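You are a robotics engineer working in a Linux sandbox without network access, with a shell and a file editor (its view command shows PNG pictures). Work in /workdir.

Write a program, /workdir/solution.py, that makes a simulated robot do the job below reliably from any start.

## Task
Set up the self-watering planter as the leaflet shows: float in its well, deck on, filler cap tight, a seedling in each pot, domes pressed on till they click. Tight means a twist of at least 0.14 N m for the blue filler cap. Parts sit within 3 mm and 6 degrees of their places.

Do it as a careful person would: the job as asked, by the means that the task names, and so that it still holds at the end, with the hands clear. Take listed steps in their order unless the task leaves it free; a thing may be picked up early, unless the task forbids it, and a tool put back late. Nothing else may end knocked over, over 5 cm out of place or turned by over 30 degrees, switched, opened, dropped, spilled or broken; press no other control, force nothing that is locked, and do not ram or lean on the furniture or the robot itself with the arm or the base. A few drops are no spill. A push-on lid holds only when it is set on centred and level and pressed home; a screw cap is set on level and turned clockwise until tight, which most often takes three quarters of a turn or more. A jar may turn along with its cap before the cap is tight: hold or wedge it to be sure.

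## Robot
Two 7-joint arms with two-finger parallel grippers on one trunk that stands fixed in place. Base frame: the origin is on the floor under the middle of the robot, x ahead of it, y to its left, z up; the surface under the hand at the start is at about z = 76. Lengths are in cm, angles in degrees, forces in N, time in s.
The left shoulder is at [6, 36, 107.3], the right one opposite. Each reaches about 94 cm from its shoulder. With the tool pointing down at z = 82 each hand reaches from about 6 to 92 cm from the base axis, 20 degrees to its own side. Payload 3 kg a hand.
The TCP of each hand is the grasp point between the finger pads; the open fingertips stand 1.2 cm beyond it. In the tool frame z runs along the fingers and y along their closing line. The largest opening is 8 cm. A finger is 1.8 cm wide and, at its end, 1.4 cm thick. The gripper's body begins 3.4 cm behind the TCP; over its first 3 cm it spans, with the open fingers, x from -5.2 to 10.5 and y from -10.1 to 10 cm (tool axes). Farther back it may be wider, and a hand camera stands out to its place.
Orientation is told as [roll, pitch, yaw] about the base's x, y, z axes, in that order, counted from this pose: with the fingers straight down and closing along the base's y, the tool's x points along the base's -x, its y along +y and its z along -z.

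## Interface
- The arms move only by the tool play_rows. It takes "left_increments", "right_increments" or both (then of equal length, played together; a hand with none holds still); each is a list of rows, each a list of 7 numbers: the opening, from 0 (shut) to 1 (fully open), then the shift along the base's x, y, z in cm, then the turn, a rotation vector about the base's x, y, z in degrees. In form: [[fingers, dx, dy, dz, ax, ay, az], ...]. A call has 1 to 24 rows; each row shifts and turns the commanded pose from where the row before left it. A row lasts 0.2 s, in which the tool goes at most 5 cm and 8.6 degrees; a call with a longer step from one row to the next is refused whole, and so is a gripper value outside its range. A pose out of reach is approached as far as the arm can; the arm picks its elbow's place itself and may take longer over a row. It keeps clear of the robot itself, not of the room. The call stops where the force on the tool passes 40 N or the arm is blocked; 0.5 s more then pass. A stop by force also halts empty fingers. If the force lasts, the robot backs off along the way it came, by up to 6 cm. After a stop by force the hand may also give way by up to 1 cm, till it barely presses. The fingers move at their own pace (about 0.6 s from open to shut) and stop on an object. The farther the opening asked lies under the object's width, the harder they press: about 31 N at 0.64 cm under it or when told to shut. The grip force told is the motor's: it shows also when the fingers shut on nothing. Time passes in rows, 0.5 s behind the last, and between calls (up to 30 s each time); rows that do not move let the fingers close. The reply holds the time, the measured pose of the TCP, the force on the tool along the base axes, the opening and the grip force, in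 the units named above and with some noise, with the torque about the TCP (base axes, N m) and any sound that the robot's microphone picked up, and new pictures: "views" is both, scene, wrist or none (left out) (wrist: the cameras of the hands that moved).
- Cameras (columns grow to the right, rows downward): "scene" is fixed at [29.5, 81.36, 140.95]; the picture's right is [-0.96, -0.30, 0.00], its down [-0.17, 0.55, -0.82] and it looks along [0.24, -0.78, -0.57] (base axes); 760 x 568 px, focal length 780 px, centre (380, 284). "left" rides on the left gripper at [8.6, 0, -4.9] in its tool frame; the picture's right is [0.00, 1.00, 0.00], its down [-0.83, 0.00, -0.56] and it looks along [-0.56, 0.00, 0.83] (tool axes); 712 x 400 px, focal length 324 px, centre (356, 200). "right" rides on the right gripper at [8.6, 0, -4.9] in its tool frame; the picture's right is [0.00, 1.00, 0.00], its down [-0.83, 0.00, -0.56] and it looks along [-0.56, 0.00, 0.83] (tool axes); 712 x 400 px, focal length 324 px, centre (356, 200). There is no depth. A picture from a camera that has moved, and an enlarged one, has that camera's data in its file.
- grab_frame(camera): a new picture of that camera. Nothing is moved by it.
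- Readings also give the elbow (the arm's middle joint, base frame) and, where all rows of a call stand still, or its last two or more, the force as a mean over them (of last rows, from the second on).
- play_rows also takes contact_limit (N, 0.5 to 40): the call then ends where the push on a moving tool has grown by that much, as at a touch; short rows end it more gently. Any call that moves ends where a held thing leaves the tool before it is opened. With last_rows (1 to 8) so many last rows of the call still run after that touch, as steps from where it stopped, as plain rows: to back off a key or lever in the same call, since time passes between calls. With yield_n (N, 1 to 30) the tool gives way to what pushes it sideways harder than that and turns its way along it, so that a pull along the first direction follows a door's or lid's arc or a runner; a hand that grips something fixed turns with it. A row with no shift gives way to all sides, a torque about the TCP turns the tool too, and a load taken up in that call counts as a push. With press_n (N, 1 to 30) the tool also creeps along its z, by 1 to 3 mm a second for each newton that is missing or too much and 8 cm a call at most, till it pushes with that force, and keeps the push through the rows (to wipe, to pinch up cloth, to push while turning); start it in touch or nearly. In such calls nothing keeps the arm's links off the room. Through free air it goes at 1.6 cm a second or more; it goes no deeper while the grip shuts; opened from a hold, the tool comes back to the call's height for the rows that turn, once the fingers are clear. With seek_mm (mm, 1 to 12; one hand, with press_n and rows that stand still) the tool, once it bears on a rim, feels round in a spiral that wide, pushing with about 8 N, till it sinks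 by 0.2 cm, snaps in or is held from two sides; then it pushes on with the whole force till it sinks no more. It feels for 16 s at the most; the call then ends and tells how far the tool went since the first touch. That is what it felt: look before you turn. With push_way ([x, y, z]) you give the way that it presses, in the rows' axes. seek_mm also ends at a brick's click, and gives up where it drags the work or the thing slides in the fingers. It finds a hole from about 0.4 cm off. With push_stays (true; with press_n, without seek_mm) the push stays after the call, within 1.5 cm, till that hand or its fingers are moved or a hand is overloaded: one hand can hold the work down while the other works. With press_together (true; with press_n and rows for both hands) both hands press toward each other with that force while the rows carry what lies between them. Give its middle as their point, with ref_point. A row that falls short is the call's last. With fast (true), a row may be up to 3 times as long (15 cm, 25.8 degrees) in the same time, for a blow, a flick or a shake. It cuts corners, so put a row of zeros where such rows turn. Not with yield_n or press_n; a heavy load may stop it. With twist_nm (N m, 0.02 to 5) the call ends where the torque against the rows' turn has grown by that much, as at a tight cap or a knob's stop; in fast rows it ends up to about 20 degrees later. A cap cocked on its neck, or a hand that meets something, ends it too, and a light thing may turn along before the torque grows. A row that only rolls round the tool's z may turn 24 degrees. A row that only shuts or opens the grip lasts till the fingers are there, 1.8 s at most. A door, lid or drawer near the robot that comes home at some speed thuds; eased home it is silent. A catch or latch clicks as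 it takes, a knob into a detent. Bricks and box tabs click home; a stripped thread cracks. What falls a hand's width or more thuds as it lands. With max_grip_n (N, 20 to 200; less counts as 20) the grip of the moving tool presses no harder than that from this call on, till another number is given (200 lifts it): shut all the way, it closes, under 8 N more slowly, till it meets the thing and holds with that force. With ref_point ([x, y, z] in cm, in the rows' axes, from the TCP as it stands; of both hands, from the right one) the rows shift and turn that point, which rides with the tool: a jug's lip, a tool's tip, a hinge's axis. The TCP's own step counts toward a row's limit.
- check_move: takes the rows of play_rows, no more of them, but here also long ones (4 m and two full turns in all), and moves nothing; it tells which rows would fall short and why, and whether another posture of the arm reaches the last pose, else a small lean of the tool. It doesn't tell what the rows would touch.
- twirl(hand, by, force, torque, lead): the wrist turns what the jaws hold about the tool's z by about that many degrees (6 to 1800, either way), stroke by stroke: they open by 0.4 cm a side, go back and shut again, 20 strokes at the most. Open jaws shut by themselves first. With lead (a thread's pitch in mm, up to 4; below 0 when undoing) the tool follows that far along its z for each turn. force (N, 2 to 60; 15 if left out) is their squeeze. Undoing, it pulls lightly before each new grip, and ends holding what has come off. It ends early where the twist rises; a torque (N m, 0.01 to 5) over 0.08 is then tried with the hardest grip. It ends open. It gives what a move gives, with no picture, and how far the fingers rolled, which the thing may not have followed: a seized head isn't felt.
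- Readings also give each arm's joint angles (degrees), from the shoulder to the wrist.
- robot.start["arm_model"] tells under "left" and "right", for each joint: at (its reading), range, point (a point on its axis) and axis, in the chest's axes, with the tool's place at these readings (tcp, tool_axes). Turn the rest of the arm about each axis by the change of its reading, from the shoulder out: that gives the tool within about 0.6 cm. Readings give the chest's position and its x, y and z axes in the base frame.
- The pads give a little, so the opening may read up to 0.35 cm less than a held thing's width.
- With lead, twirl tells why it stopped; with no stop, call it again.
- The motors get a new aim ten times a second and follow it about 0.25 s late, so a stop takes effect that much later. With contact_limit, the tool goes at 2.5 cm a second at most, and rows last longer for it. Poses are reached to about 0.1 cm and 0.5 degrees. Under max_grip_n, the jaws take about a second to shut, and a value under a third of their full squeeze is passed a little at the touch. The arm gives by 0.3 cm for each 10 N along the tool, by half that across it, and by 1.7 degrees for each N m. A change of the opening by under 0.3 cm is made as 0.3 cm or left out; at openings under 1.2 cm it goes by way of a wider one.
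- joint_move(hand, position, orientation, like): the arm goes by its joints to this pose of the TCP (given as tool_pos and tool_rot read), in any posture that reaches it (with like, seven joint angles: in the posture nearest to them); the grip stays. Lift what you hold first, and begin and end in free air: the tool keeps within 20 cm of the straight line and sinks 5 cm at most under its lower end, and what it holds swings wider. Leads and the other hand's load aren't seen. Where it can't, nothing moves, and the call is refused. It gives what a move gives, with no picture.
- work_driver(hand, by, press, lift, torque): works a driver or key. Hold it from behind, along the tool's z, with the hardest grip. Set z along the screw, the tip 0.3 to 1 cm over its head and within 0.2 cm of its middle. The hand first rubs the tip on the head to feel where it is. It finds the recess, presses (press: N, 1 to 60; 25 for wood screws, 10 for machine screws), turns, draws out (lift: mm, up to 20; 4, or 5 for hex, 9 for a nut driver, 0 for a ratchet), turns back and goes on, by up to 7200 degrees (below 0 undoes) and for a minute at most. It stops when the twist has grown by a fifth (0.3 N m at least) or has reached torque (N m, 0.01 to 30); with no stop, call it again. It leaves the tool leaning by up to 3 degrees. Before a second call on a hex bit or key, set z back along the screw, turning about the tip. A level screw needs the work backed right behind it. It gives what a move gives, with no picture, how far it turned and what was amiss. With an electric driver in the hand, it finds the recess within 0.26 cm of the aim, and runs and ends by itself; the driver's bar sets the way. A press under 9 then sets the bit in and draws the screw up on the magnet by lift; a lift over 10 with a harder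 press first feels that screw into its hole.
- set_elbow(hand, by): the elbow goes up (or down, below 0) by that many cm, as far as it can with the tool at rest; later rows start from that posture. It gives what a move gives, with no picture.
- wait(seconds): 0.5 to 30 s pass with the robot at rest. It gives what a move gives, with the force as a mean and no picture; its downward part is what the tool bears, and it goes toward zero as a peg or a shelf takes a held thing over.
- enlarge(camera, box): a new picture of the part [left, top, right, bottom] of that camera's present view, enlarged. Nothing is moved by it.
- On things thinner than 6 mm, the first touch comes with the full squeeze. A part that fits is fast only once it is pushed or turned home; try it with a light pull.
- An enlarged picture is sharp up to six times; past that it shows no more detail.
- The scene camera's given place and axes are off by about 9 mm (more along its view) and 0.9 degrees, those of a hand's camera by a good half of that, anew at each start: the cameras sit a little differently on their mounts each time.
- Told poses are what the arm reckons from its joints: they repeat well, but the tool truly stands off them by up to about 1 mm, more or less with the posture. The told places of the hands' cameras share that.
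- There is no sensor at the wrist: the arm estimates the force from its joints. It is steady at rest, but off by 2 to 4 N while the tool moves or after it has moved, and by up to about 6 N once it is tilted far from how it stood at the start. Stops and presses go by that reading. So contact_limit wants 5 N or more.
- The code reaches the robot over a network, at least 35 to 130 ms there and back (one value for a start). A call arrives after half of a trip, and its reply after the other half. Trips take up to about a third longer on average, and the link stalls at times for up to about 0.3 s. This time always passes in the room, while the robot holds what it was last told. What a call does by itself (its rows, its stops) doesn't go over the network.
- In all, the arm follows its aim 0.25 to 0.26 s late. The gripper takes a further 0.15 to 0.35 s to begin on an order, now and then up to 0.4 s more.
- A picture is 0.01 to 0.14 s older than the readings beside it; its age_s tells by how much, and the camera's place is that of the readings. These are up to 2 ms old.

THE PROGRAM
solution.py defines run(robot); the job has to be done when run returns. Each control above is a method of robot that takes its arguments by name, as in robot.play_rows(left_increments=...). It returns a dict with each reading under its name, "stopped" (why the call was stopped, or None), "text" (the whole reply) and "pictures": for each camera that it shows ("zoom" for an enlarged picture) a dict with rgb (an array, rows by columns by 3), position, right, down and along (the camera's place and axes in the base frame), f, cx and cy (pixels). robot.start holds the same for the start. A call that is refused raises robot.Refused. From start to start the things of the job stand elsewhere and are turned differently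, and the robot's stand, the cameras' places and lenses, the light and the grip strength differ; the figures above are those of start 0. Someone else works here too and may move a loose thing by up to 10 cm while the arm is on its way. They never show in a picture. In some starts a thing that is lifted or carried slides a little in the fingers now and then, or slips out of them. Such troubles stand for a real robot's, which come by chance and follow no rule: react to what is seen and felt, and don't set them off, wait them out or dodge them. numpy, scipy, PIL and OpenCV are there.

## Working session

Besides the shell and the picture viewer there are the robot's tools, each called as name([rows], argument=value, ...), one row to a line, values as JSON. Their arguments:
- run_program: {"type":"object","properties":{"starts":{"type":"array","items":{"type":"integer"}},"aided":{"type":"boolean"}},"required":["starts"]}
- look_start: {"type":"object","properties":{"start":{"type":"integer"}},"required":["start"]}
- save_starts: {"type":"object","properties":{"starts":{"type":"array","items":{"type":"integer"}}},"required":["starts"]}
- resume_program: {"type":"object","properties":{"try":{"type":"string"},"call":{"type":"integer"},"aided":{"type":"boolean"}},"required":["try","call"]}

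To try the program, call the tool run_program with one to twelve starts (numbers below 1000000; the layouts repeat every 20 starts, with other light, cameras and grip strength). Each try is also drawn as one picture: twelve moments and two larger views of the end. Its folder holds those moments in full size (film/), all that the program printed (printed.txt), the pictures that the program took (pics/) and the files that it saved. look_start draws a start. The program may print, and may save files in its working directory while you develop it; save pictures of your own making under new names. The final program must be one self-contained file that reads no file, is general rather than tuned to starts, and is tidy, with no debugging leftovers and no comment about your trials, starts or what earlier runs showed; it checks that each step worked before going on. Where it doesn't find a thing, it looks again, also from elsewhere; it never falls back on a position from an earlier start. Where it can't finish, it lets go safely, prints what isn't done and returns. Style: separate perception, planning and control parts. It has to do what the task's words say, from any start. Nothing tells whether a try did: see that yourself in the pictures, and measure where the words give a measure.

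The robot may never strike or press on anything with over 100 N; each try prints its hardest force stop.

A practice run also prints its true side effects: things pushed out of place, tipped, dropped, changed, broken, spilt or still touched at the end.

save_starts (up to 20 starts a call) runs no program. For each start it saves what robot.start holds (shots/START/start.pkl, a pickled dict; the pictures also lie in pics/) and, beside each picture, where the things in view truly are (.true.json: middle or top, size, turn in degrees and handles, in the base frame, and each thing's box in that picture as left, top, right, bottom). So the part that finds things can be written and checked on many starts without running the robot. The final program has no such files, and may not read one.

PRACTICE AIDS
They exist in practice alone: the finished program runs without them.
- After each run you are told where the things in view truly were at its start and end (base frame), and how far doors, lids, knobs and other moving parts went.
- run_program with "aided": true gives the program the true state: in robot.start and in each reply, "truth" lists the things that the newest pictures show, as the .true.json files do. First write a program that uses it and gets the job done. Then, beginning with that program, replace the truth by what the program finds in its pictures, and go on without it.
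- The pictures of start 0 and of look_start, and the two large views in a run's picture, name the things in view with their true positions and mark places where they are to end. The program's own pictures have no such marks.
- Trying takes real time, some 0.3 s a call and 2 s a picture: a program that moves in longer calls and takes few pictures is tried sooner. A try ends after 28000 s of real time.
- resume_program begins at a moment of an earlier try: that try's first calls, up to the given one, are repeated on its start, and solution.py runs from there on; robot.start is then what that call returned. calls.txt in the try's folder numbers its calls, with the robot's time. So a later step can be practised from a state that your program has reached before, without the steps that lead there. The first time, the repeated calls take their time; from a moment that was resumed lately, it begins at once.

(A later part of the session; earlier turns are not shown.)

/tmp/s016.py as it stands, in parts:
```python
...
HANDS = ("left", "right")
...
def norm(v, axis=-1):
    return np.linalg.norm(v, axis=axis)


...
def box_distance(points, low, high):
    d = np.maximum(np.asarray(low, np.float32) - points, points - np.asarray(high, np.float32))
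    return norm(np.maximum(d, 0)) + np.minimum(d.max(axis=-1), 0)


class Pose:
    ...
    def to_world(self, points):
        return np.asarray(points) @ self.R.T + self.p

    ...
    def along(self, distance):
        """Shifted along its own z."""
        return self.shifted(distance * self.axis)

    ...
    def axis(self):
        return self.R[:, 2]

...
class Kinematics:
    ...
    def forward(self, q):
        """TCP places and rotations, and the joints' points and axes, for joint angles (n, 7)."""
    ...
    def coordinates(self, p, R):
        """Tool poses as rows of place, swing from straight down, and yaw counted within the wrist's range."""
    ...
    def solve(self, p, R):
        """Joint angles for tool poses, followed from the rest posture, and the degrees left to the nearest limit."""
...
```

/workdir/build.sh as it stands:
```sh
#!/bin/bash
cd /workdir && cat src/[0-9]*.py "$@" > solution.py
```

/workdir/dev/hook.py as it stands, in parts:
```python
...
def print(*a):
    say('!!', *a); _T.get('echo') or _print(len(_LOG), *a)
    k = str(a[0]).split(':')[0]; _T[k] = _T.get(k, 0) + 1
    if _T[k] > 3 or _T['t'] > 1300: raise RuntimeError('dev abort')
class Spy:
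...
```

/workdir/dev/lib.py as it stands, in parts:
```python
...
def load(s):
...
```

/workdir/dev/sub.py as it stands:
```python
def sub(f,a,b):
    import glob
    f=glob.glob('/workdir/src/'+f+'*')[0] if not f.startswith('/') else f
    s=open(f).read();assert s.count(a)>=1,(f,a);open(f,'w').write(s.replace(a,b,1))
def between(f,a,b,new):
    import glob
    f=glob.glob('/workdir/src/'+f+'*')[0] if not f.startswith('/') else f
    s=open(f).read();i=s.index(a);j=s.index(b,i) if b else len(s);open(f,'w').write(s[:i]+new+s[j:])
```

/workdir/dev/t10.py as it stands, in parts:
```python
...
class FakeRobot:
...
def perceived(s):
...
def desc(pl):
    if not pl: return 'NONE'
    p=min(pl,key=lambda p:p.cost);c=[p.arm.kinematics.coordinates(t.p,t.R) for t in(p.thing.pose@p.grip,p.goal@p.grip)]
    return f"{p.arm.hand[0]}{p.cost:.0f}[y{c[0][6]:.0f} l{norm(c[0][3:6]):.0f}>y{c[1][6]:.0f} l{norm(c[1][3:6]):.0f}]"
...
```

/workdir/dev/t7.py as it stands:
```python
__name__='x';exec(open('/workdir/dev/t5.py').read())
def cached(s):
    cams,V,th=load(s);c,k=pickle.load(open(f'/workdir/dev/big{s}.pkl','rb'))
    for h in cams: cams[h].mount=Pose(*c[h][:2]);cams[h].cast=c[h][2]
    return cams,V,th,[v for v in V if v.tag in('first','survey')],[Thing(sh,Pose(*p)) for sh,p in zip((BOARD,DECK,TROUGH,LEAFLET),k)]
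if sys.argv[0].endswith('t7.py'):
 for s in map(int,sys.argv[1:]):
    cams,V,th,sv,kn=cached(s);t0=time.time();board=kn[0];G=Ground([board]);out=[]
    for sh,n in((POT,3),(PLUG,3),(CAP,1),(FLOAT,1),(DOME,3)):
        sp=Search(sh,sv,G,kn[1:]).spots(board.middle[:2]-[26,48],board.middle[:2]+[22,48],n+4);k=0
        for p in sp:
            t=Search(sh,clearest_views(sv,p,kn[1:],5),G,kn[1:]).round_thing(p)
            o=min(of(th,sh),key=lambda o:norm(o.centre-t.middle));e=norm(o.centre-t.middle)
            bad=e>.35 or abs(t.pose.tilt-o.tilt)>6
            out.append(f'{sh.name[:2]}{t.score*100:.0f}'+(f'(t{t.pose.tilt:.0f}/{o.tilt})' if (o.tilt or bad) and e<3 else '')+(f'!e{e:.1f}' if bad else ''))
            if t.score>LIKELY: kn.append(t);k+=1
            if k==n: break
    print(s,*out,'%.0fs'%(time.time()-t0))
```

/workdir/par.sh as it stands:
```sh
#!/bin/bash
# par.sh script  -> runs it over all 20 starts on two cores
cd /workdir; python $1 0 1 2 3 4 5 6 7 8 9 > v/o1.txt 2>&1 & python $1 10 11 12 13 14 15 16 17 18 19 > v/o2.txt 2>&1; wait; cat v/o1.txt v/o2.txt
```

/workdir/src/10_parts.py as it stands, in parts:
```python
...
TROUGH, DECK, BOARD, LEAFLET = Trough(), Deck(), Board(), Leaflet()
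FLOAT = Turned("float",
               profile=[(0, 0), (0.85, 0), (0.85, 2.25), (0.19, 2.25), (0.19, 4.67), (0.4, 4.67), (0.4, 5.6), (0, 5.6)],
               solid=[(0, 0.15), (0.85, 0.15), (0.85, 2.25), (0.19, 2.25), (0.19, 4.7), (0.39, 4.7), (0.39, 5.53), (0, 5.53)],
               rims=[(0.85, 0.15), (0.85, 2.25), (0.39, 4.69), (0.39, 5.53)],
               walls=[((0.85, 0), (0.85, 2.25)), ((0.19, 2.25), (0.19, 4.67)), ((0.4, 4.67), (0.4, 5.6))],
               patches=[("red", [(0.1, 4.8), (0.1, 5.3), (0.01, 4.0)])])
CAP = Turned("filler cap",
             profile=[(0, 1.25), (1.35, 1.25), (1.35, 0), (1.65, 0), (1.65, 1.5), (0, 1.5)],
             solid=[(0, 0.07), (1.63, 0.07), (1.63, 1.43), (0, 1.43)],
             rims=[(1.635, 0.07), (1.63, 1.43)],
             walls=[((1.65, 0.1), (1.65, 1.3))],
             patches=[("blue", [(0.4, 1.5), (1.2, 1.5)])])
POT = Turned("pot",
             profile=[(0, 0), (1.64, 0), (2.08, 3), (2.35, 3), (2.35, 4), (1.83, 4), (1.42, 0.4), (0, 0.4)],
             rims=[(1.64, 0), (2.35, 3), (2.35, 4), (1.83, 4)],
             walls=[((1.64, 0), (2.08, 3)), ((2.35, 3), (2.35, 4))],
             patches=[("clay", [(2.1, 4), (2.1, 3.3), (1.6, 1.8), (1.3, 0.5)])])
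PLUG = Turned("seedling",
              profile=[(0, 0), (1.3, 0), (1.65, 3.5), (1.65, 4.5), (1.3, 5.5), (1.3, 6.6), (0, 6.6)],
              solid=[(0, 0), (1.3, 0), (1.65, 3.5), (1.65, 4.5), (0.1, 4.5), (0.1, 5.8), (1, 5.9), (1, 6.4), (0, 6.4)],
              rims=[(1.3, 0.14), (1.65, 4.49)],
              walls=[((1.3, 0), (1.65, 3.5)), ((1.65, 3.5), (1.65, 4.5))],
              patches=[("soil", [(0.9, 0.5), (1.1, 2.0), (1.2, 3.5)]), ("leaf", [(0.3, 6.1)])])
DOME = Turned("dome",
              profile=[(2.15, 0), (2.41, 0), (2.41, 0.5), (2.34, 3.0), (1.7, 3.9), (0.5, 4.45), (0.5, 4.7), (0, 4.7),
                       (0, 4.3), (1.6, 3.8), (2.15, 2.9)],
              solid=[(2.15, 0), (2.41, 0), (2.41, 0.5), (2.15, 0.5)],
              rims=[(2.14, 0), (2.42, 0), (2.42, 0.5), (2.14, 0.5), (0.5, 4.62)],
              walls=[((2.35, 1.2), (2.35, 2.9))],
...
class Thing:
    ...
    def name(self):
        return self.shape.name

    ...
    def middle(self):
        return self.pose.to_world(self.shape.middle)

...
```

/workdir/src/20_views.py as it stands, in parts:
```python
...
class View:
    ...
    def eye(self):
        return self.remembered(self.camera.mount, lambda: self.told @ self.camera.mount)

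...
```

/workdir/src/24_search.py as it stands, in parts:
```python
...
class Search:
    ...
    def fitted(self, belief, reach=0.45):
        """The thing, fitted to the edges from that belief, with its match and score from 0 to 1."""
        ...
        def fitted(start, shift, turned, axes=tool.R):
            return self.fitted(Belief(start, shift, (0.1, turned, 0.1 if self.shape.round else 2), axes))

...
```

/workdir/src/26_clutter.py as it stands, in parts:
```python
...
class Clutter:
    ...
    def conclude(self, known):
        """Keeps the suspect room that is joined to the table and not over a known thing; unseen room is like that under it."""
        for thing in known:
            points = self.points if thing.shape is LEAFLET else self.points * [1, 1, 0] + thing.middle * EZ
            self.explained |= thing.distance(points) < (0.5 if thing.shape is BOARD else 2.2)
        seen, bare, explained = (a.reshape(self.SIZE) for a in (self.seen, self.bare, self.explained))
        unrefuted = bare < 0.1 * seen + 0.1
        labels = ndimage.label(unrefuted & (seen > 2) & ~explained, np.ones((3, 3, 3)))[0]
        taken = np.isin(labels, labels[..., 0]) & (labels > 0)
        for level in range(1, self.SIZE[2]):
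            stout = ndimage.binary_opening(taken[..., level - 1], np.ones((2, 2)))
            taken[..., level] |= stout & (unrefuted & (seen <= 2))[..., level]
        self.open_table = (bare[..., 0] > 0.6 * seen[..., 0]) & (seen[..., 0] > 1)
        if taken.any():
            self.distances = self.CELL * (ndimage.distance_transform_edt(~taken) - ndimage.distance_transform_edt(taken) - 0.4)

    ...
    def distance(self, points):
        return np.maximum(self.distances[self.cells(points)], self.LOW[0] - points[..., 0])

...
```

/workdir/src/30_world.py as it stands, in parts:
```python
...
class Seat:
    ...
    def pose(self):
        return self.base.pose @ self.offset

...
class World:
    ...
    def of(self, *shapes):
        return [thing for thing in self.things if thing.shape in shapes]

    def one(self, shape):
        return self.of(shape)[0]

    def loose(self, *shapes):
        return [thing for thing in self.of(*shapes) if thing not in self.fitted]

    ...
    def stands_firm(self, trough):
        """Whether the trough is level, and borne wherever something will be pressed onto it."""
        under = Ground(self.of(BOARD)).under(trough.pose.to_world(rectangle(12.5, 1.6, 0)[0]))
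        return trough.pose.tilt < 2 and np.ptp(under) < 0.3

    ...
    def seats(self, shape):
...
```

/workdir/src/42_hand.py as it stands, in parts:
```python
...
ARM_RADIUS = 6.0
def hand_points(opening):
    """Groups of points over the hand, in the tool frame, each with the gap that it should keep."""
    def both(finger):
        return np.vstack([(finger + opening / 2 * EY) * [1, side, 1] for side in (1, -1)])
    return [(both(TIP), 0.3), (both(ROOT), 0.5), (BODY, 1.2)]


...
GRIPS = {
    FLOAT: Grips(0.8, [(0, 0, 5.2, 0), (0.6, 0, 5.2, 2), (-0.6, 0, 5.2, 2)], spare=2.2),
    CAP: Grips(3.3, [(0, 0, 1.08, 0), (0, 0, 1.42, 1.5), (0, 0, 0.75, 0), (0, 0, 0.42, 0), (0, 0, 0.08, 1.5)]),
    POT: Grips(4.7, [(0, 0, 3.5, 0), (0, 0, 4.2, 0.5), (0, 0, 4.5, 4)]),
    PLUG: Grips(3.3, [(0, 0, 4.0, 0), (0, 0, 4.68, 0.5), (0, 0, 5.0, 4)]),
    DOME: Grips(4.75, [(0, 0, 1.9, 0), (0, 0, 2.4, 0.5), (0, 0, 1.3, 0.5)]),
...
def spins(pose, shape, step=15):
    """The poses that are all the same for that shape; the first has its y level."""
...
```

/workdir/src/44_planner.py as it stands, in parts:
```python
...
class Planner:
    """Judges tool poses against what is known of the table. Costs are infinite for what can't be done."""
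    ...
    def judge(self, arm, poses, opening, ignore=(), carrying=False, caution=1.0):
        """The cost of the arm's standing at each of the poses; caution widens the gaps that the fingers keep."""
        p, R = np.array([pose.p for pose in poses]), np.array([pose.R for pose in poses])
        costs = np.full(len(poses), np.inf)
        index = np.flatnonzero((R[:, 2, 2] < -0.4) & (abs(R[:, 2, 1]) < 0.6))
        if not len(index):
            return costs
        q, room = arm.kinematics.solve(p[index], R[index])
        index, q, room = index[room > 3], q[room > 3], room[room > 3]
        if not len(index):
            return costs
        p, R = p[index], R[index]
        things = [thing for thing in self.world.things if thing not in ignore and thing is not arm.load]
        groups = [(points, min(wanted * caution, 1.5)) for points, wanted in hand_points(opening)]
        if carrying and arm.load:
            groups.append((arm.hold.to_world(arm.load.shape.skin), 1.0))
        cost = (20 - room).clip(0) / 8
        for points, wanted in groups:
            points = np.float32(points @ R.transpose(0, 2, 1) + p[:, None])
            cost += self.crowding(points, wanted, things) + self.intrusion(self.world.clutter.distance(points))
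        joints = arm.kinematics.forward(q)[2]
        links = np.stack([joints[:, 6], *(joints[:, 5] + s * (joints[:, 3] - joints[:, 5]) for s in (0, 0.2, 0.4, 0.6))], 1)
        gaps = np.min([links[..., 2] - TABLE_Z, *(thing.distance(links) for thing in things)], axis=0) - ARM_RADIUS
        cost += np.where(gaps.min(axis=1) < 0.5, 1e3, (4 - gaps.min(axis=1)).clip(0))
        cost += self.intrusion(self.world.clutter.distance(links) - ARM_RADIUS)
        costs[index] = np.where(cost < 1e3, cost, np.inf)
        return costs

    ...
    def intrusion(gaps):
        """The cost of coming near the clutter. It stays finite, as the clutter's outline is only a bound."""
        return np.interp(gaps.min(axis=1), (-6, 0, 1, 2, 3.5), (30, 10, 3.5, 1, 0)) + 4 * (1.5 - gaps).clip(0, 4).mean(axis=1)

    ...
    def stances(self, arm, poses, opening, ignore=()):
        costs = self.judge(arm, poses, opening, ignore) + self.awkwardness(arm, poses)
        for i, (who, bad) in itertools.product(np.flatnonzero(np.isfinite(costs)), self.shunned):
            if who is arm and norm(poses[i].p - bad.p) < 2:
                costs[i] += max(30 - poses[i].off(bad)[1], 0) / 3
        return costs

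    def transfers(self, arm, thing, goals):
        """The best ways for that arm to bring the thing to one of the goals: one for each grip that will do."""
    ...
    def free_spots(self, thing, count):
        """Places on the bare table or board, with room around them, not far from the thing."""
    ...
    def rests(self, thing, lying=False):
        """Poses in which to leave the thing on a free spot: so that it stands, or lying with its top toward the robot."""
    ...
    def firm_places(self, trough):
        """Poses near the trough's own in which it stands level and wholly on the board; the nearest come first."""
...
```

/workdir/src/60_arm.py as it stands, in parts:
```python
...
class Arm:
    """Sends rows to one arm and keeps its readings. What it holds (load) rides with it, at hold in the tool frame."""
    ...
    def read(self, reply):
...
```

View /workdir/v/a.png

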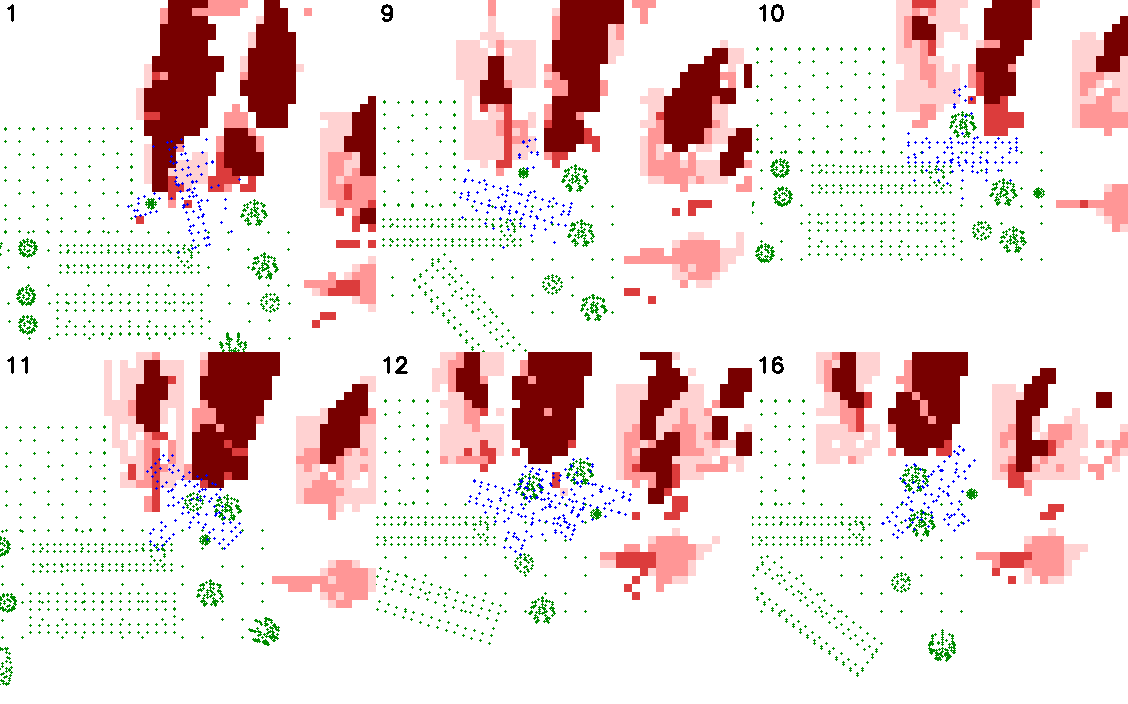

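```bash
cd /workdir && sed -i 's/unrefuted = bare < 0.1 \* seen + 0.1/unrefuted = bare < 0.5/' src/26_clutter.py && python dev/t19.py 1 9 10 11 12 16; python - <<'E'
import pickle,cv2,numpy as np
ims=[]
for s in (1,11):
    st,l=pickle.load(open(f'/workdir/runs/018_start{s}/log.pkl','rb'))
    p=[r['pictures']['right'] for n,k,r in l if n=='grab_frame' and 'right' in r['pictures']]
    ims.append(np.hstack([cv2.imdecode(p[i]['rgb'],-1) for i in (-1,-4)]))
cv2.imwrite('/workdir/v/b.png',np.vstack(ims)[...,::-1])
E
```

```text
1 float [15.4 -4.1  2.4] cost 48 yaw 60 [ 26. -15.] gaps [ 2.8  2.  -2.1] [-3.2  4.4 12.7 17.9 21.1] q4 108
9 float [ 16.3 -13.3   2.4] cost 15 yaw 165 [-10. -39.] gaps [1.5 2.8 0.9] [ 2.1 10.  10.6 14.3 19.1] q4 93
10 dome [ 15.2 -15.2   1.9] cost 31 yaw 180 [ -0. -30.] gaps [ 2.4  2.8 -2.1] [ 1.2  8.5  7.9 11.5 16.3] q4 75
11 filler cap [ 15.4 -17.1   0.3] cost 59 yaw 210 [ 5. -9.] gaps [ 1.5  0.9 -2.7] [-1.9  8.4 12.4 15.9 20. ] q4 73
12 dome [ 16.1 -29.    1.9] cost 42 yaw -15 [ -5. -19.] gaps [ 2.4  1.5 -2.1] [-1.  -0.2  2.4  6.6 12. ] q4 61
16 dome [ 14.8 -21.4   1.8] cost 31 yaw 45 [ 14. -14.] gaps [ 1.5  1.5 -2.1] [ 1.   2.6  2.3  7.5 12.7] q4 58
```

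View /workdir/v/a.png

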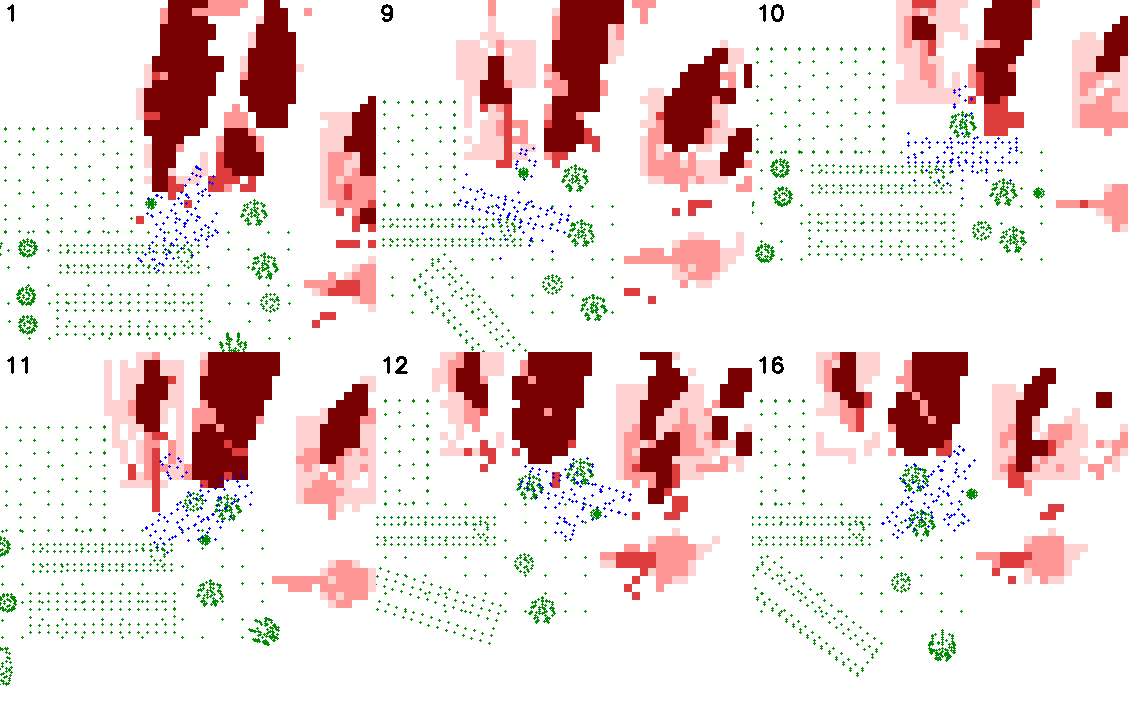

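View /workdir/v/b.png

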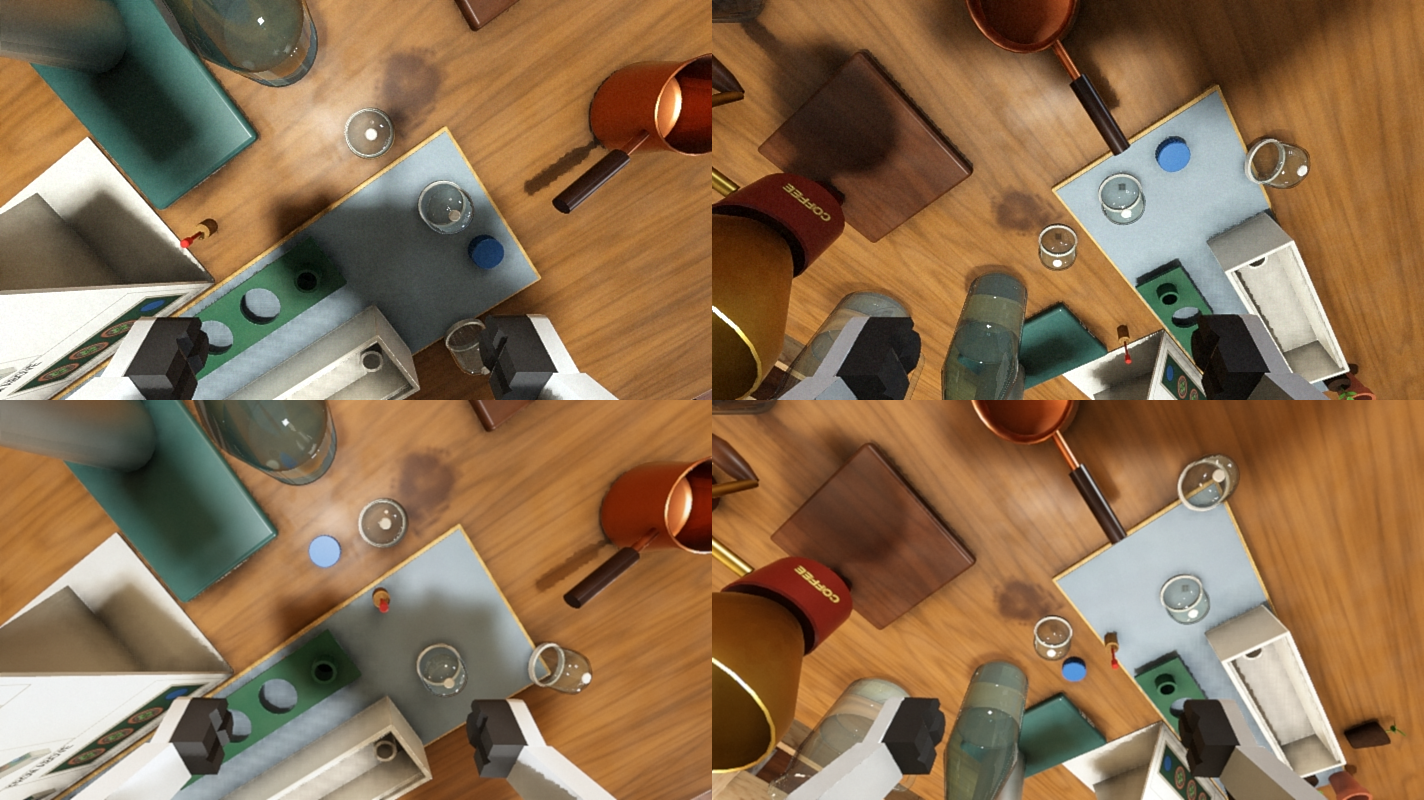

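```bash
cd /workdir && python - <<'E'
import pickle,cv2,numpy as np
st,l=pickle.load(open(f'/workdir/runs/018_start1/log.pkl','rb'))
p=[r['pictures']['right'] for n,k,r in l if n=='grab_frame' and 'right' in r['pictures']];b=np.array([56.5,-10,0])
def hit(p,u,v,z):
    d=np.array(p['right'])*(u-p['cx'])/p['f']+np.array(p['down'])*(v-p['cy'])/p['f']+p['along'];return (p['position']+d*(z-p['position'][2])/d[2]-b).round(1)
print('base',hit(p[-1],255,135,78),hit(p[-1],165,203,78),'bottle',hit(p[-1],290,84,76),'handle end',hit(p[-1],560,205,85))
print('mill base',[hit(p[-4],u-712,v,77.5) for u,v in ((972,170),(875,240),(760,150),(862,50))])
E
python - <<'E'
exec(open('/workdir/dev/sub.py').read())
sub('26','''            self.distances = self.CELL * (ndimage.distance_transform_edt(~taken) - ndimage.distance_transform_edt(taken) - 0.4)''',
'''            self.distances = self.CELL * (ndimage.distance_transform_edt(~taken) - ndimage.distance_transform_edt(taken) + taken)''')
sub('44','(-6, 0, 1, 2, 3.5), (30, 10, 3.5, 1, 0))','(-6, -1.5, 0, 1.5, 3, 4.5), (30, 10, 4.5, 1.8, 0.5, 0))')
sub('44','self.intrusion(self.world.clutter.distance(links) - ARM_RADIUS)','self.intrusion(self.world.clutter.distance(links) - ARM_RADIUS - 2)')
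sub('26','unrefuted = bare < 0.5','unrefuted = bare < 0.05 * seen + 0.1')
E
cat > dev/t21.py <<'E'
"true clearance of planned picks"
__name__='x';exec(open('/workdir/dev/t10.py').read().split("if sys.argv[0].endswith('t10")[0])
def cyl(p,c,r,z0,z1):
    d=np.c_[np.hypot(p[:,0]-c[0],p[:,1]-c[1])-r,np.maximum(z0-p[:,2],p[:,2]-z1)];return norm(d.clip(0))+d.max(1).clip(max=0)
def true(p,b):
    p=p-[b[0],b[1],0]
    return dict(bottle=np.minimum(cyl(p,(25.5,-21),4.1,76,91),cyl(p,(25.5,-21),2,76,95.5)),base=box_distance(p,(19.5,-14,76),(40,-2,78.3)),head=box_distance(p,(22.5,-11,111.5),(36,-5,117.5)),tube=cyl(p,(26.5,-8),.5,95,112),
      pot=cyl(p,(.5,-41.3),4.8,76,85),handle=box_distance(p,(-.5,-38,82),(1.5,-26.5,86.5)),mill=np.minimum(box_distance(p,(15,-46,76),(30,-32,78)),cyl(p,(24,-38),6,76,108)))
def clear(arm,p,op,b):
    pts=np.vstack([p.to_world(x) for x,_ in hand_points(op)]);q=arm.kinematics.solve(p.p[None],p.R[None])[0];J=arm.kinematics.forward(q)[2]
    links=np.stack([J[:,6],*(J[:,5]+s_*(J[:,3]-J[:,5]) for s_ in (0,.2,.4,.6))],1)[0]
    return min([(v.min(),k) for k,v in true(pts,b).items()]+[(v.min()-6,k+'W') for k,v in true(links,b).items()])
for s in map(int,sys.argv[1:]):
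    W=perceived(s);r=FakeRobot(s);arms=[Arm(r,h) for h in HANDS];P=Planner(W);b=W.one(BOARD).middle;tr=W.one(TROUGH);out=[]
    if not W.stands_firm(tr): tr.pose=P.firm_places(tr)[0]
    W.fitted=[tr]
    for sh,n in((FLOAT,1),(DECK,1),(CAP,1),(POT,3),(PLUG,3),(DOME,3)):
      for i in range(n):
        goal=W.seats(sh)[i].pose;t=W.loose(sh)[0]
        if sh in (FLOAT,CAP,DOME,DECK):
          pl=[p for t in W.loose(sh) for a in arms for p in P.transfers(a,t,[goal])]
          if pl:
            p=min(pl,key=lambda p:p.cost);t=p.thing;g=t.pose@p.grip;c=min(clear(p.arm,g.along(-d),GRIPS[sh].opening,b) for d in (0,4,9))
            if c[0]<3.5 or p.cost>20: out.append(f'{sh.name[:2]} {desc(pl)} {c[1]} {c[0]:.1f}')
          else: out.append(sh.name+'NONE%.0f'%t.pose.tilt)
        t.pose=goal;W.fitted.append(t)
    print(s,*out,sep=' | ',flush=True)
E
./par.sh dev/t21.py
```

```text
base [ 20.7 -14.   78. ] [20.7 -2.3 78. ] bottle [ 22.9 -19.5  76. ] handle end [  1.4 -32.2  85. ]
mill base [array([ 15.8, -37.8,  77.5]), array([ 32.1, -37.7,  77.5]), array([ 32.6, -52.3,  77.5]), array([ 15.8, -52.3,  77.5])]
0 | fl r40[y-15 l10>y-45 l10] bottle 3.5 | fi r19[y60 l20>y45 l20] mill -2.5 | do r7[y-45 l10>y-45 l10] handle 2.5 | do r8[y75 l10>y135 l10] handle 0.4 | do r13[y-0 l20>y75 l20] handle 0.8
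1 | fl r43[y60 l20>y150 l20] base 2.5 | fi r8[y135 l10>y135 l10] handleW -1.3 | do r5[y30 l10>y30 l10] handleW -0.8 | do r14[y45 l20>y120 l20] handle 0.6
2 | fl r5[y-60 l10>y30 l10] handle -0.3 | fi r8[y90 l20>y90 l20] handle 0.5 | do r28[y195 l40>y150 l40] base 1.6
3 | fl r30[y0 l20>y90 l20] base 6.1 | fi r32[y0 l10>y-0 l10] base 5.6 | do r4[y60 l0>y60 l0] handle -0.5 | do r5[y-90 l0>y-45 l0] handle -0.1 | do r12[y16 l16>y77 l30] handle -1.0
4 | fl r12[y90 l20>y180 l20] handle -0.8 | filler capNONE147 | do r29[y-90 l0>y-45 l0] mill -1.6
5 | fl r31[y-45 l20>y45 l20] base 3.6 | fi l25[y-165 l20>y-165 l20] base 5.6 | do l7[y-30 l0>y-30 l0] handleW -0.4 | do l7[y-74 l19>y-207 l10] handle 2.8 | do r10[y-0 l20>y45 l20] handle 0.6
6 | fi r40[y15 l10>y15 l10] bottleW 0.9 | do r4[y0 l0>y0 l0] handle -0.9 | do r6[y-45 l0>y-90 l0] handle 0.6 | do r13[y159 l8>y205 l30] mill 0.1
7 | fl r2[y-15 l0>y75 l0] handle 1.9 | fi r23[y0 l20>y-0 l20] handleW 3.1 | do l10[y30 l10>y30 l10] handleW -2.5 | do r17[y60 l10>y120 l10] mill -1.5 | do r19[y116 l22>y194 l30] handle 0.5
8 | fi r6[y-75 l10>y-75 l10] handleW 2.7 | do l6[y-30 l10>y-30 l10] handle 2.3 | do r10[y-45 l20>y0 l20] handleW -1.5 | do r21[y30 l10>y90 l10] mill -0.1
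9 | fl r23[y165 l40>y75 l40] bottle 3.0 | fi r8[y105 l10>y105 l10] handle -0.6 | do r5[y15 l0>y15 l0] handleW -0.8 | do r8[y-60 l10>y0 l10] handle 2.9 | do r14[y30 l20>y105 l20] handle 0.3
10 | fl r7[y-90 l10>y0 l10] handle -0.9 | fi r10[y105 l10>y105 l10] handle -0.6 | do r4[y-45 l0>y-45 l0] handle 0.9 | do r6[y-30 l10>y30 l10] handle -1.0 | do r18[y-15 l20>y30 l20] base 2.0
11 | fl r3[y30 l10>y120 l10] handle 0.4 | fi r28[y-45 l20>y-60 l20] base 1.2 | do r5[y75 l0>y75 l0] handleW 1.3 | do r11[y45 l20>y105 l20] mill 0.9
12 | fl r9[y-90 l10>y-45 l10] handle -0.7 | fi r4[y-15 l10>y-15 l10] handle -0.5 | do r5[y45 l0>y45 l0] handle 0.7 | do r13[y-15 l20>y30 l20] handle 3.1 | do r31[y30 l10>y90 l10] mill -4.2
13 | fl r12[y45 l20>y135 l20] mill -1.6 | fi r27[y15 l20>y-15 l20] base 5.2 | do r8[y15 l10>y30 l10] handleW -1.2 | do r12[y-90 l0>y-45 l0] mill -1.2
14 | fl l15[y-0 l30>y-75 l30] handle 1.2 | fi r11[y135 l0>y135 l0] handleW 1.7 | do r14[y45 l20>y90 l20] handleW -2.0 | do r20[y60 l10>y15 l10] mill -4.3
15 | fl r20[y30 l30>y120 l30] handle 0.1 | fi r26[y30 l20>y-0 l20] bottle 2.1 | do r13[y-45 l20>y-45 l20] handle -0.8 | do r12[y0 l13>y61 l10] handle 0.5 | domeNONE150
16 | fl r10[y-60 l10>y-15 l10] pot -0.0 | fi r7[y-75 l20>y-75 l20] handleW -0.3 | do r5[y0 l0>y0 l0] handleW 1.1 | do r17[y-0 l20>y45 l20] handleW 3.0 | domeNONE150
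17 | fl r53[y75 l40>y165 l40] bottle 1.1 | fi r11[y15 l10>y15 l10] handleW -2.4 | do l10[y-60 l20>y-60 l20] handle 3.1 | do r20[y14 l14>y135 l30] handle 0.1 | do r17[y-90 l20>y-0 l20] handle -0.7
18 | fl r12[y-90 l0>y0 l0] mill -0.8 | fi r36[y30 l10>y30 l10] bottle 2.5 | do r5[y60 l0>y60 l0] handle -0.5 | do r6[y-15 l10>y-75 l10] handle -1.0 | do r15[y0 l22>y135 l40] handle 1.1
19 | fl r7[y-15 l10>y30 l10] handle 1.7 | fi r29[y180 l30>y120 l30] handleW 3.5 | do r16[y120 l10>y105 l10] handle 0.4 | do r13[y-90 l10>y225 l10] handleW -2.2 | do r36[y0 l20>y-45 l20] handle 2.6
```

```bash
cd /workdir && sed -i 's/(1.5,-26.5,86.5)/(1.5,-32,86)/; s/(15,-46,76),(30,-32,78)/(15.8,-52.3,76),(32.5,-37.7,77.6)/; s/cyl(p,(24,-38),6,76,108)/cyl(p,(24,-45),6.5,76,108)/; s/(19.5,-14,76)/(20.6,-14,76)/; s/if c\[0\]<3.5 or p.cost>20/if c[0]<2.5 or p.cost>25/' dev/t21.py && ./par.sh dev/t21.py
```

```text
0 | fl r40[y-15 l10>y-45 l10] bottle 3.5 | fi r19[y60 l20>y45 l20] pot 0.4 | do r8[y75 l10>y135 l10] handle 1.8
1 | fl r43[y60 l20>y150 l20] base 3.2 | fi r8[y135 l10>y135 l10] handle -0.6 | do r5[y30 l10>y30 l10] handle 2.0 | do r14[y45 l20>y120 l20] handle 0.8
2 | fl r5[y-60 l10>y30 l10] handle 2.3 | fi r8[y90 l20>y90 l20] handle 0.8 | do r28[y195 l40>y150 l40] base 2.7
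3 | fl r30[y0 l20>y90 l20] base 7.1 | fi r32[y0 l10>y-0 l10] base 6.2
4 | fl r12[y90 l20>y180 l20] handle 1.6 | filler capNONE147 | do r29[y-90 l0>y-45 l0] bottle 2.5
5 | fl r31[y-45 l20>y45 l20] base 4.5 | fi l25[y-165 l20>y-165 l20] base 6.7 | do l7[y-30 l0>y-30 l0] handle 2.2
6 | fi r40[y15 l10>y15 l10] bottleW 0.9 | do r4[y0 l0>y0 l0] handle 2.0 | do r13[y159 l8>y205 l30] pot 0.7
7 | do l10[y30 l10>y30 l10] handleW 1.6 | do r17[y60 l10>y120 l10] pot 1.7 | do r19[y116 l22>y194 l30] pot 2.3
8 | do r10[y-45 l20>y0 l20] handle 2.3
9 | fi r8[y105 l10>y105 l10] handle 1.4 | do r14[y30 l20>y105 l20] handle 1.8
10 | fl r7[y-90 l10>y0 l10] handle 1.2 | fi r10[y105 l10>y105 l10] handle 1.3 | do r6[y-30 l10>y30 l10] handle 0.8
11 | fi r28[y-45 l20>y-60 l20] base 1.9 | do r11[y45 l20>y105 l20] handle 1.4
12 | fl r9[y-90 l10>y-45 l10] handle -0.7 | do r31[y30 l10>y90 l10] mill 1.1
13 | fl r12[y45 l20>y135 l20] bottle 1.9 | fi r27[y15 l20>y-15 l20] bottle 5.7 | do r8[y15 l10>y30 l10] pot 1.0 | do r12[y-90 l0>y-45 l0] bottle 1.8
14 | do r14[y45 l20>y90 l20] handle 2.3 | do r20[y60 l10>y15 l10] mill -0.3
15 | fi r26[y30 l20>y-0 l20] bottle 2.1 | do r13[y-45 l20>y-45 l20] handle 1.4 | domeNONE150
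16 | fl r10[y-60 l10>y-15 l10] pot -0.0 | domeNONE150
17 | fl r53[y75 l40>y165 l40] bottle 1.1 | fi r11[y15 l10>y15 l10] pot 0.9 | do r17[y-90 l20>y-0 l20] handle -0.7
18 | fl r12[y-90 l0>y0 l0] handle -0.2 | fi r36[y30 l10>y30 l10] bottle 2.5 | do r6[y-15 l10>y-75 l10] handle 2.0
19 | fi r29[y180 l30>y120 l30] bottle 3.9 | do r16[y120 l10>y105 l10] handle 0.4 | do r13[y-90 l10>y225 l10] handle 1.5 | do r36[y0 l20>y-45 l20] bottle 2.9
```

```bash
cd /workdir && python - <<'E'
import pickle,cv2,numpy as np
st,l=pickle.load(open(f'/workdir/runs/018_start1/log.pkl','rb'))
p=[r['pictures']['right'] for n,k,r in l if n=='grab_frame' and 'right' in r['pictures']];b=np.array([56.5,-10,0])
def tri(*obs):
    A=0;B=0
    for p,u,v in obs:
        d=np.array(p['right'])*(u-p['cx'])/p['f']+np.array(p['down'])*(v-p['cy'])/p['f']+p['along'];d/=np.linalg.norm(d);M=np.eye(3)-np.outer(d,d);A=A+M;B=B+M@p['position']
    return (np.linalg.solve(A,B)-b).round(1)
print(tri((p[-1],562,205),(p[-4],408,150)),tri((p[-1],625,155),(p[-4],366,78)))
E
python - <<'E'
exec(open('/workdir/dev/sub.py').read())
sub('/workdir/dev/t21.py','handle=box_distance(p,(-.5,-38,82),(1.5,-32,86))','handle=norm(p[:,None]-np.linspace([.5,-37,82],[.5,-27,85.5],12)).min(1)-.8')
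E
```

```text
[  0.7 -32.9  83.7] [  0.7 -39.7  82.4]
```

```bash
cd /workdir && sed -i 's/np.linspace(\[.5,-37,82\],\[.5,-27,85.5\],12)/np.linspace([.5,-41,82.2],[.5,-33.2,83.7],12)/; s/pot=cyl(p,(.5,-41.3),4.8,76,85)/pot=cyl(p,(.5,-46.5),4.5,76,85)/; s/c\[0\]<2.5 or p.cost>25/c[0]<2 or re.search("l[3-9][0-9]>",desc(pl))/; 1a import re' dev/t21.py && ./par.sh dev/t21.py; cp src/44_planner.py /tmp/44.bak; sed -i 's/(-6, -1.5, 0, 1.5, 3, 4.5), (30, 10, 4.5, 1.8, 0.5, 0))/(-6, 0, 1.5, 3, 4.5), (30, 12, 4, 1, 0))/' src/44_planner.py; echo; ./par.sh dev/t21.py
```

```text
0 | fi r19[y60 l20>y45 l20] mill 0.6
1 | fi r8[y135 l10>y135 l10] handle 0.2 | do r14[y45 l20>y120 l20] handle 1.7
2 | do r28[y195 l40>y150 l40] base 2.7
3
4 | filler capNONE147
5
6 | fl l20[y0 l30>y-90 l30] base 8.1 | fi r40[y15 l10>y15 l10] bottleW 0.9
7
8
9 | fl r23[y165 l40>y75 l40] bottle 3.0
10 | do r6[y-30 l10>y30 l10] handle 1.2
11 | fi r28[y-45 l20>y-60 l20] base 1.9
12 | fl r9[y-90 l10>y-45 l10] handle 0.8 | do r31[y30 l10>y90 l10] mill 1.1
13 | fl r12[y45 l20>y135 l20] bottle 1.9 | do r12[y-90 l0>y-45 l0] bottle 1.8
14 | fl l15[y-0 l30>y-75 l30] handle 4.1 | do r20[y60 l10>y15 l10] mill -0.3
15 | fl r20[y30 l30>y120 l30] bottle 3.8 | domeNONE150
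16 | fl r10[y-60 l10>y-15 l10] handle 0.8 | domeNONE150
17 | fl r53[y75 l40>y165 l40] bottle 1.1 | fi r11[y15 l10>y15 l10] handle 1.8 | do r17[y-90 l20>y-0 l20] handle -0.1
18 | fl r12[y-90 l0>y0 l0] handle 0.7
19 | fi r29[y180 l30>y120 l30] bottle 3.9

0 | fi r28[y60 l10>y60 l10] mill 1.7
1 | do r21[y45 l20>y120 l20] handle 1.7
2 | do r39[y195 l40>y150 l40] base 2.7
3 | fl r45[y165 l40>y75 l40] base 6.6
4 | filler capNONE147 | do l26[y-180 l40>y-135 l40] bottle 4.9
5
6 | fl l26[y0 l30>y-90 l30] base 8.1 | fi r50[y15 l10>y15 l10] bottleW 0.9
7 | do l25[y-65 l30>y-166 l40] handle 5.2
8 | fl r31[y15 l30>y105 l30] bottle 5.1
9 | fl r32[y165 l40>y75 l40] bottle 3.0
10
11 | fi r46[y-45 l20>y-60 l20] base 1.9
12 | fl r18[y-90 l10>y-45 l10] handle 0.8 | do r46[y30 l10>y90 l10] mill 1.1
13 | fl r17[y30 l30>y120 l30] bottle 2.9 | do r22[y-90 l0>y-45 l0] bottle 1.8
14 | fl l17[y-0 l30>y-75 l30] handle 4.1 | do r18[y135 l30>y180 l30] handle 3.9 | do r29[y-90 l10>y-30 l10] mill 1.4
15 | fl r30[y30 l40>y120 l40] handle 3.1 | do r17[y105 l40>y105 l40] handle 4.6 | domeNONE150
16 | fl r17[y-45 l10>y-75 l10] handle 1.6 | domeNONE150
17 | fl r71[y60 l40>y150 l40] base 2.3 | fi r16[y60 l30>y60 l30] handle 2.8 | do r29[y-90 l20>y-0 l20] handle -0.1
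18
19 | fi r38[y180 l30>y120 l30] bottle 3.9 | do r18[y90 l30>y75 l30] handle 3.7
```

```bash
cd /workdir && sed -i 's/(-6, 0, 1.5, 3, 4.5), (30, 12, 4, 1, 0))/(-6, -1.5, 0, 1.5, 3, 4.5), (30, 14, 8, 3, 0.7, 0))/' src/44_planner.py && sed -i "s/_T\['t'\] > 1300/_T['t'] > 1900/" dev/hook.py && (python dev/t10.py 4 15 2 > /tmp/a0 & python dev/t10.py 16 17 13 > /tmp/a1; wait); cat /tmp/a0 /tmp/a1 | tr '|' '\n' | grep -E "^[0-9]|\([0-9]+\)|NONE" | tr '\n' '|'; ./build.sh dev/hook.py
```

```text
4 | fi(147) NONE up:NONE lie:r40[y171 l39>y127 l24] | po(79) l19[y106 l49>y34 l30] up:l11[y-74 l29>y64 l50] | po(83) l32[y84 l33>y-211 l50] up:l19[y-96 l3>y44 l96] | se(82) r23[y178 l52>y2 l30] up:r15[y-2 l22>y-58 l60] | do(18) r6[y0 l8>y180 l10] |15 | se(83) r24[y178 l43>y45 l40] up:l14[y-2 l13>y-135 l82] | do(150) NONE up:NONE lie:l25[y-2 l30>y-136 l151] |2 | po(79) r20[y180 l49>y-27 l30] up:l13[y-0 l9>y-131 l86] | po(78) l25[y88 l28>y-137 l50] up:l11[y88 l28>y-47 l34] |16 | po(80) l19[y102 l40>y-147 l40] up:l10[y102 l30>y-43 l34] | po(80) NONE up:NONE lie:NONE | se(84) r25[y179 l44>y-0 l40] up:l16[y-1 l14>y-135 l82] | do(150) NONE up:NONE lie:r12[y-10 l22>y195 l139] |17 | po(79) r23[y160 l49>y213 l30] up:l13[y-15 l24>y-204 l75] | do(17) r25[y14 l14>y135 l30] |13 | po(79) r23[y187 l49>y209 l30] up:r13[y7 l19>y-46 l76] | se(82) l23[y-176 l42>y-2 l40] up:l13[y4 l22>y-152 l60] |
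```

```bash
cd /workdir && cat > /tmp/t.py <<'E'
__name__='x';exec(open('/workdir/dev/t10.py').read().split("if sys.argv[0].endswith('t10")[0])
W=perceived(16);r=FakeRobot(16);arms=[Arm(r,h) for h in HANDS];P=Planner(W);tr=W.one(TROUGH);tr.pose=P.firm_places(tr)[0];W.fitted=[tr]
for t in W.things: print(t.name,t.middle.round(1),t.pose.axis.round(2))
t=max(W.of(POT),key=lambda t:t.middle[0]);W.things=[o for o in W.things if o is t or o.shape is not POT];g=GRIPS[POT]
poses=[a@q for q in g.poses for a in spins(t.pose,POT)];c=P.stances(arms[0],poses,g.opening)
for i in np.argsort(c)[:8]: print(c[i].round(1),arms[0].kinematics.coordinates(poses[i].p,poses[i].R).round())
print(P.free_spots(t,3),desc(P.transfers(arms[0],t,P.rests(t))),desc(P.transfers(arms[0],t,P.rests(t,True))))
E
python /tmp/t.py
```

```text
work board [71.7  5.  76.5] [ 0. -0.  1.]
deck [77.3  5.1 79.3] [-0. -0.  1.]
trough [66.1  3.9 79.9] [0. 0. 1.]
leaflet [91.4 25.6 89.8] [ 0. -0.  1.]
pot [72.7 27.9 78.9] [ 0. -0.  1.]
pot [65.9 38.  78. ] [-0.2   0.96  0.18]
pot [77.1 38.7 78. ] [-0.01  0.98  0.18]
seedling [78.7 24.1 80.3] [-0. -0.  1.]
seedling [69.6 21.2 80.3] [0. 0. 1.]
seedling [56.4 24.1 77.5] [-0.99  0.01  0.1 ]
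filler cap [ 67.  -13.7  77.8] [-0. -0.  1.]
float [ 83.6 -27.   78.8] [0. 0. 1.]
dome [ 86.5 -16.3  78.3] [ 0. -0.  1.]
dome [ 78.1 -17.6  79.4] [0. 0. 1.]
dome [ 54.7 -21.5  78.2] [-0.5  -0.02 -0.87]
inf [ 77.  40.  78. 110.   1.   0.  91.]
inf [ 77.  40.  78. 110.  -4.   0.  72.]
inf [ 77.  40.  78. 109.  -9.   0.  54.]
inf [ 77.  40.  78. 107. -13.   0.  36.]
inf [ 77.  40.  78. 104. -15.   0.  20.]
inf [ 77.  40.  78. 102. -17.   0.   4.]
inf [ 77.  40.  78.  99. -17.   0. -11.]
inf [ 77.  40.  78.  96. -15.   0. -26.]
[[53.65 39.02]
 [53.65 13.02]
 [47.65  5.02]] NONE NONE
```

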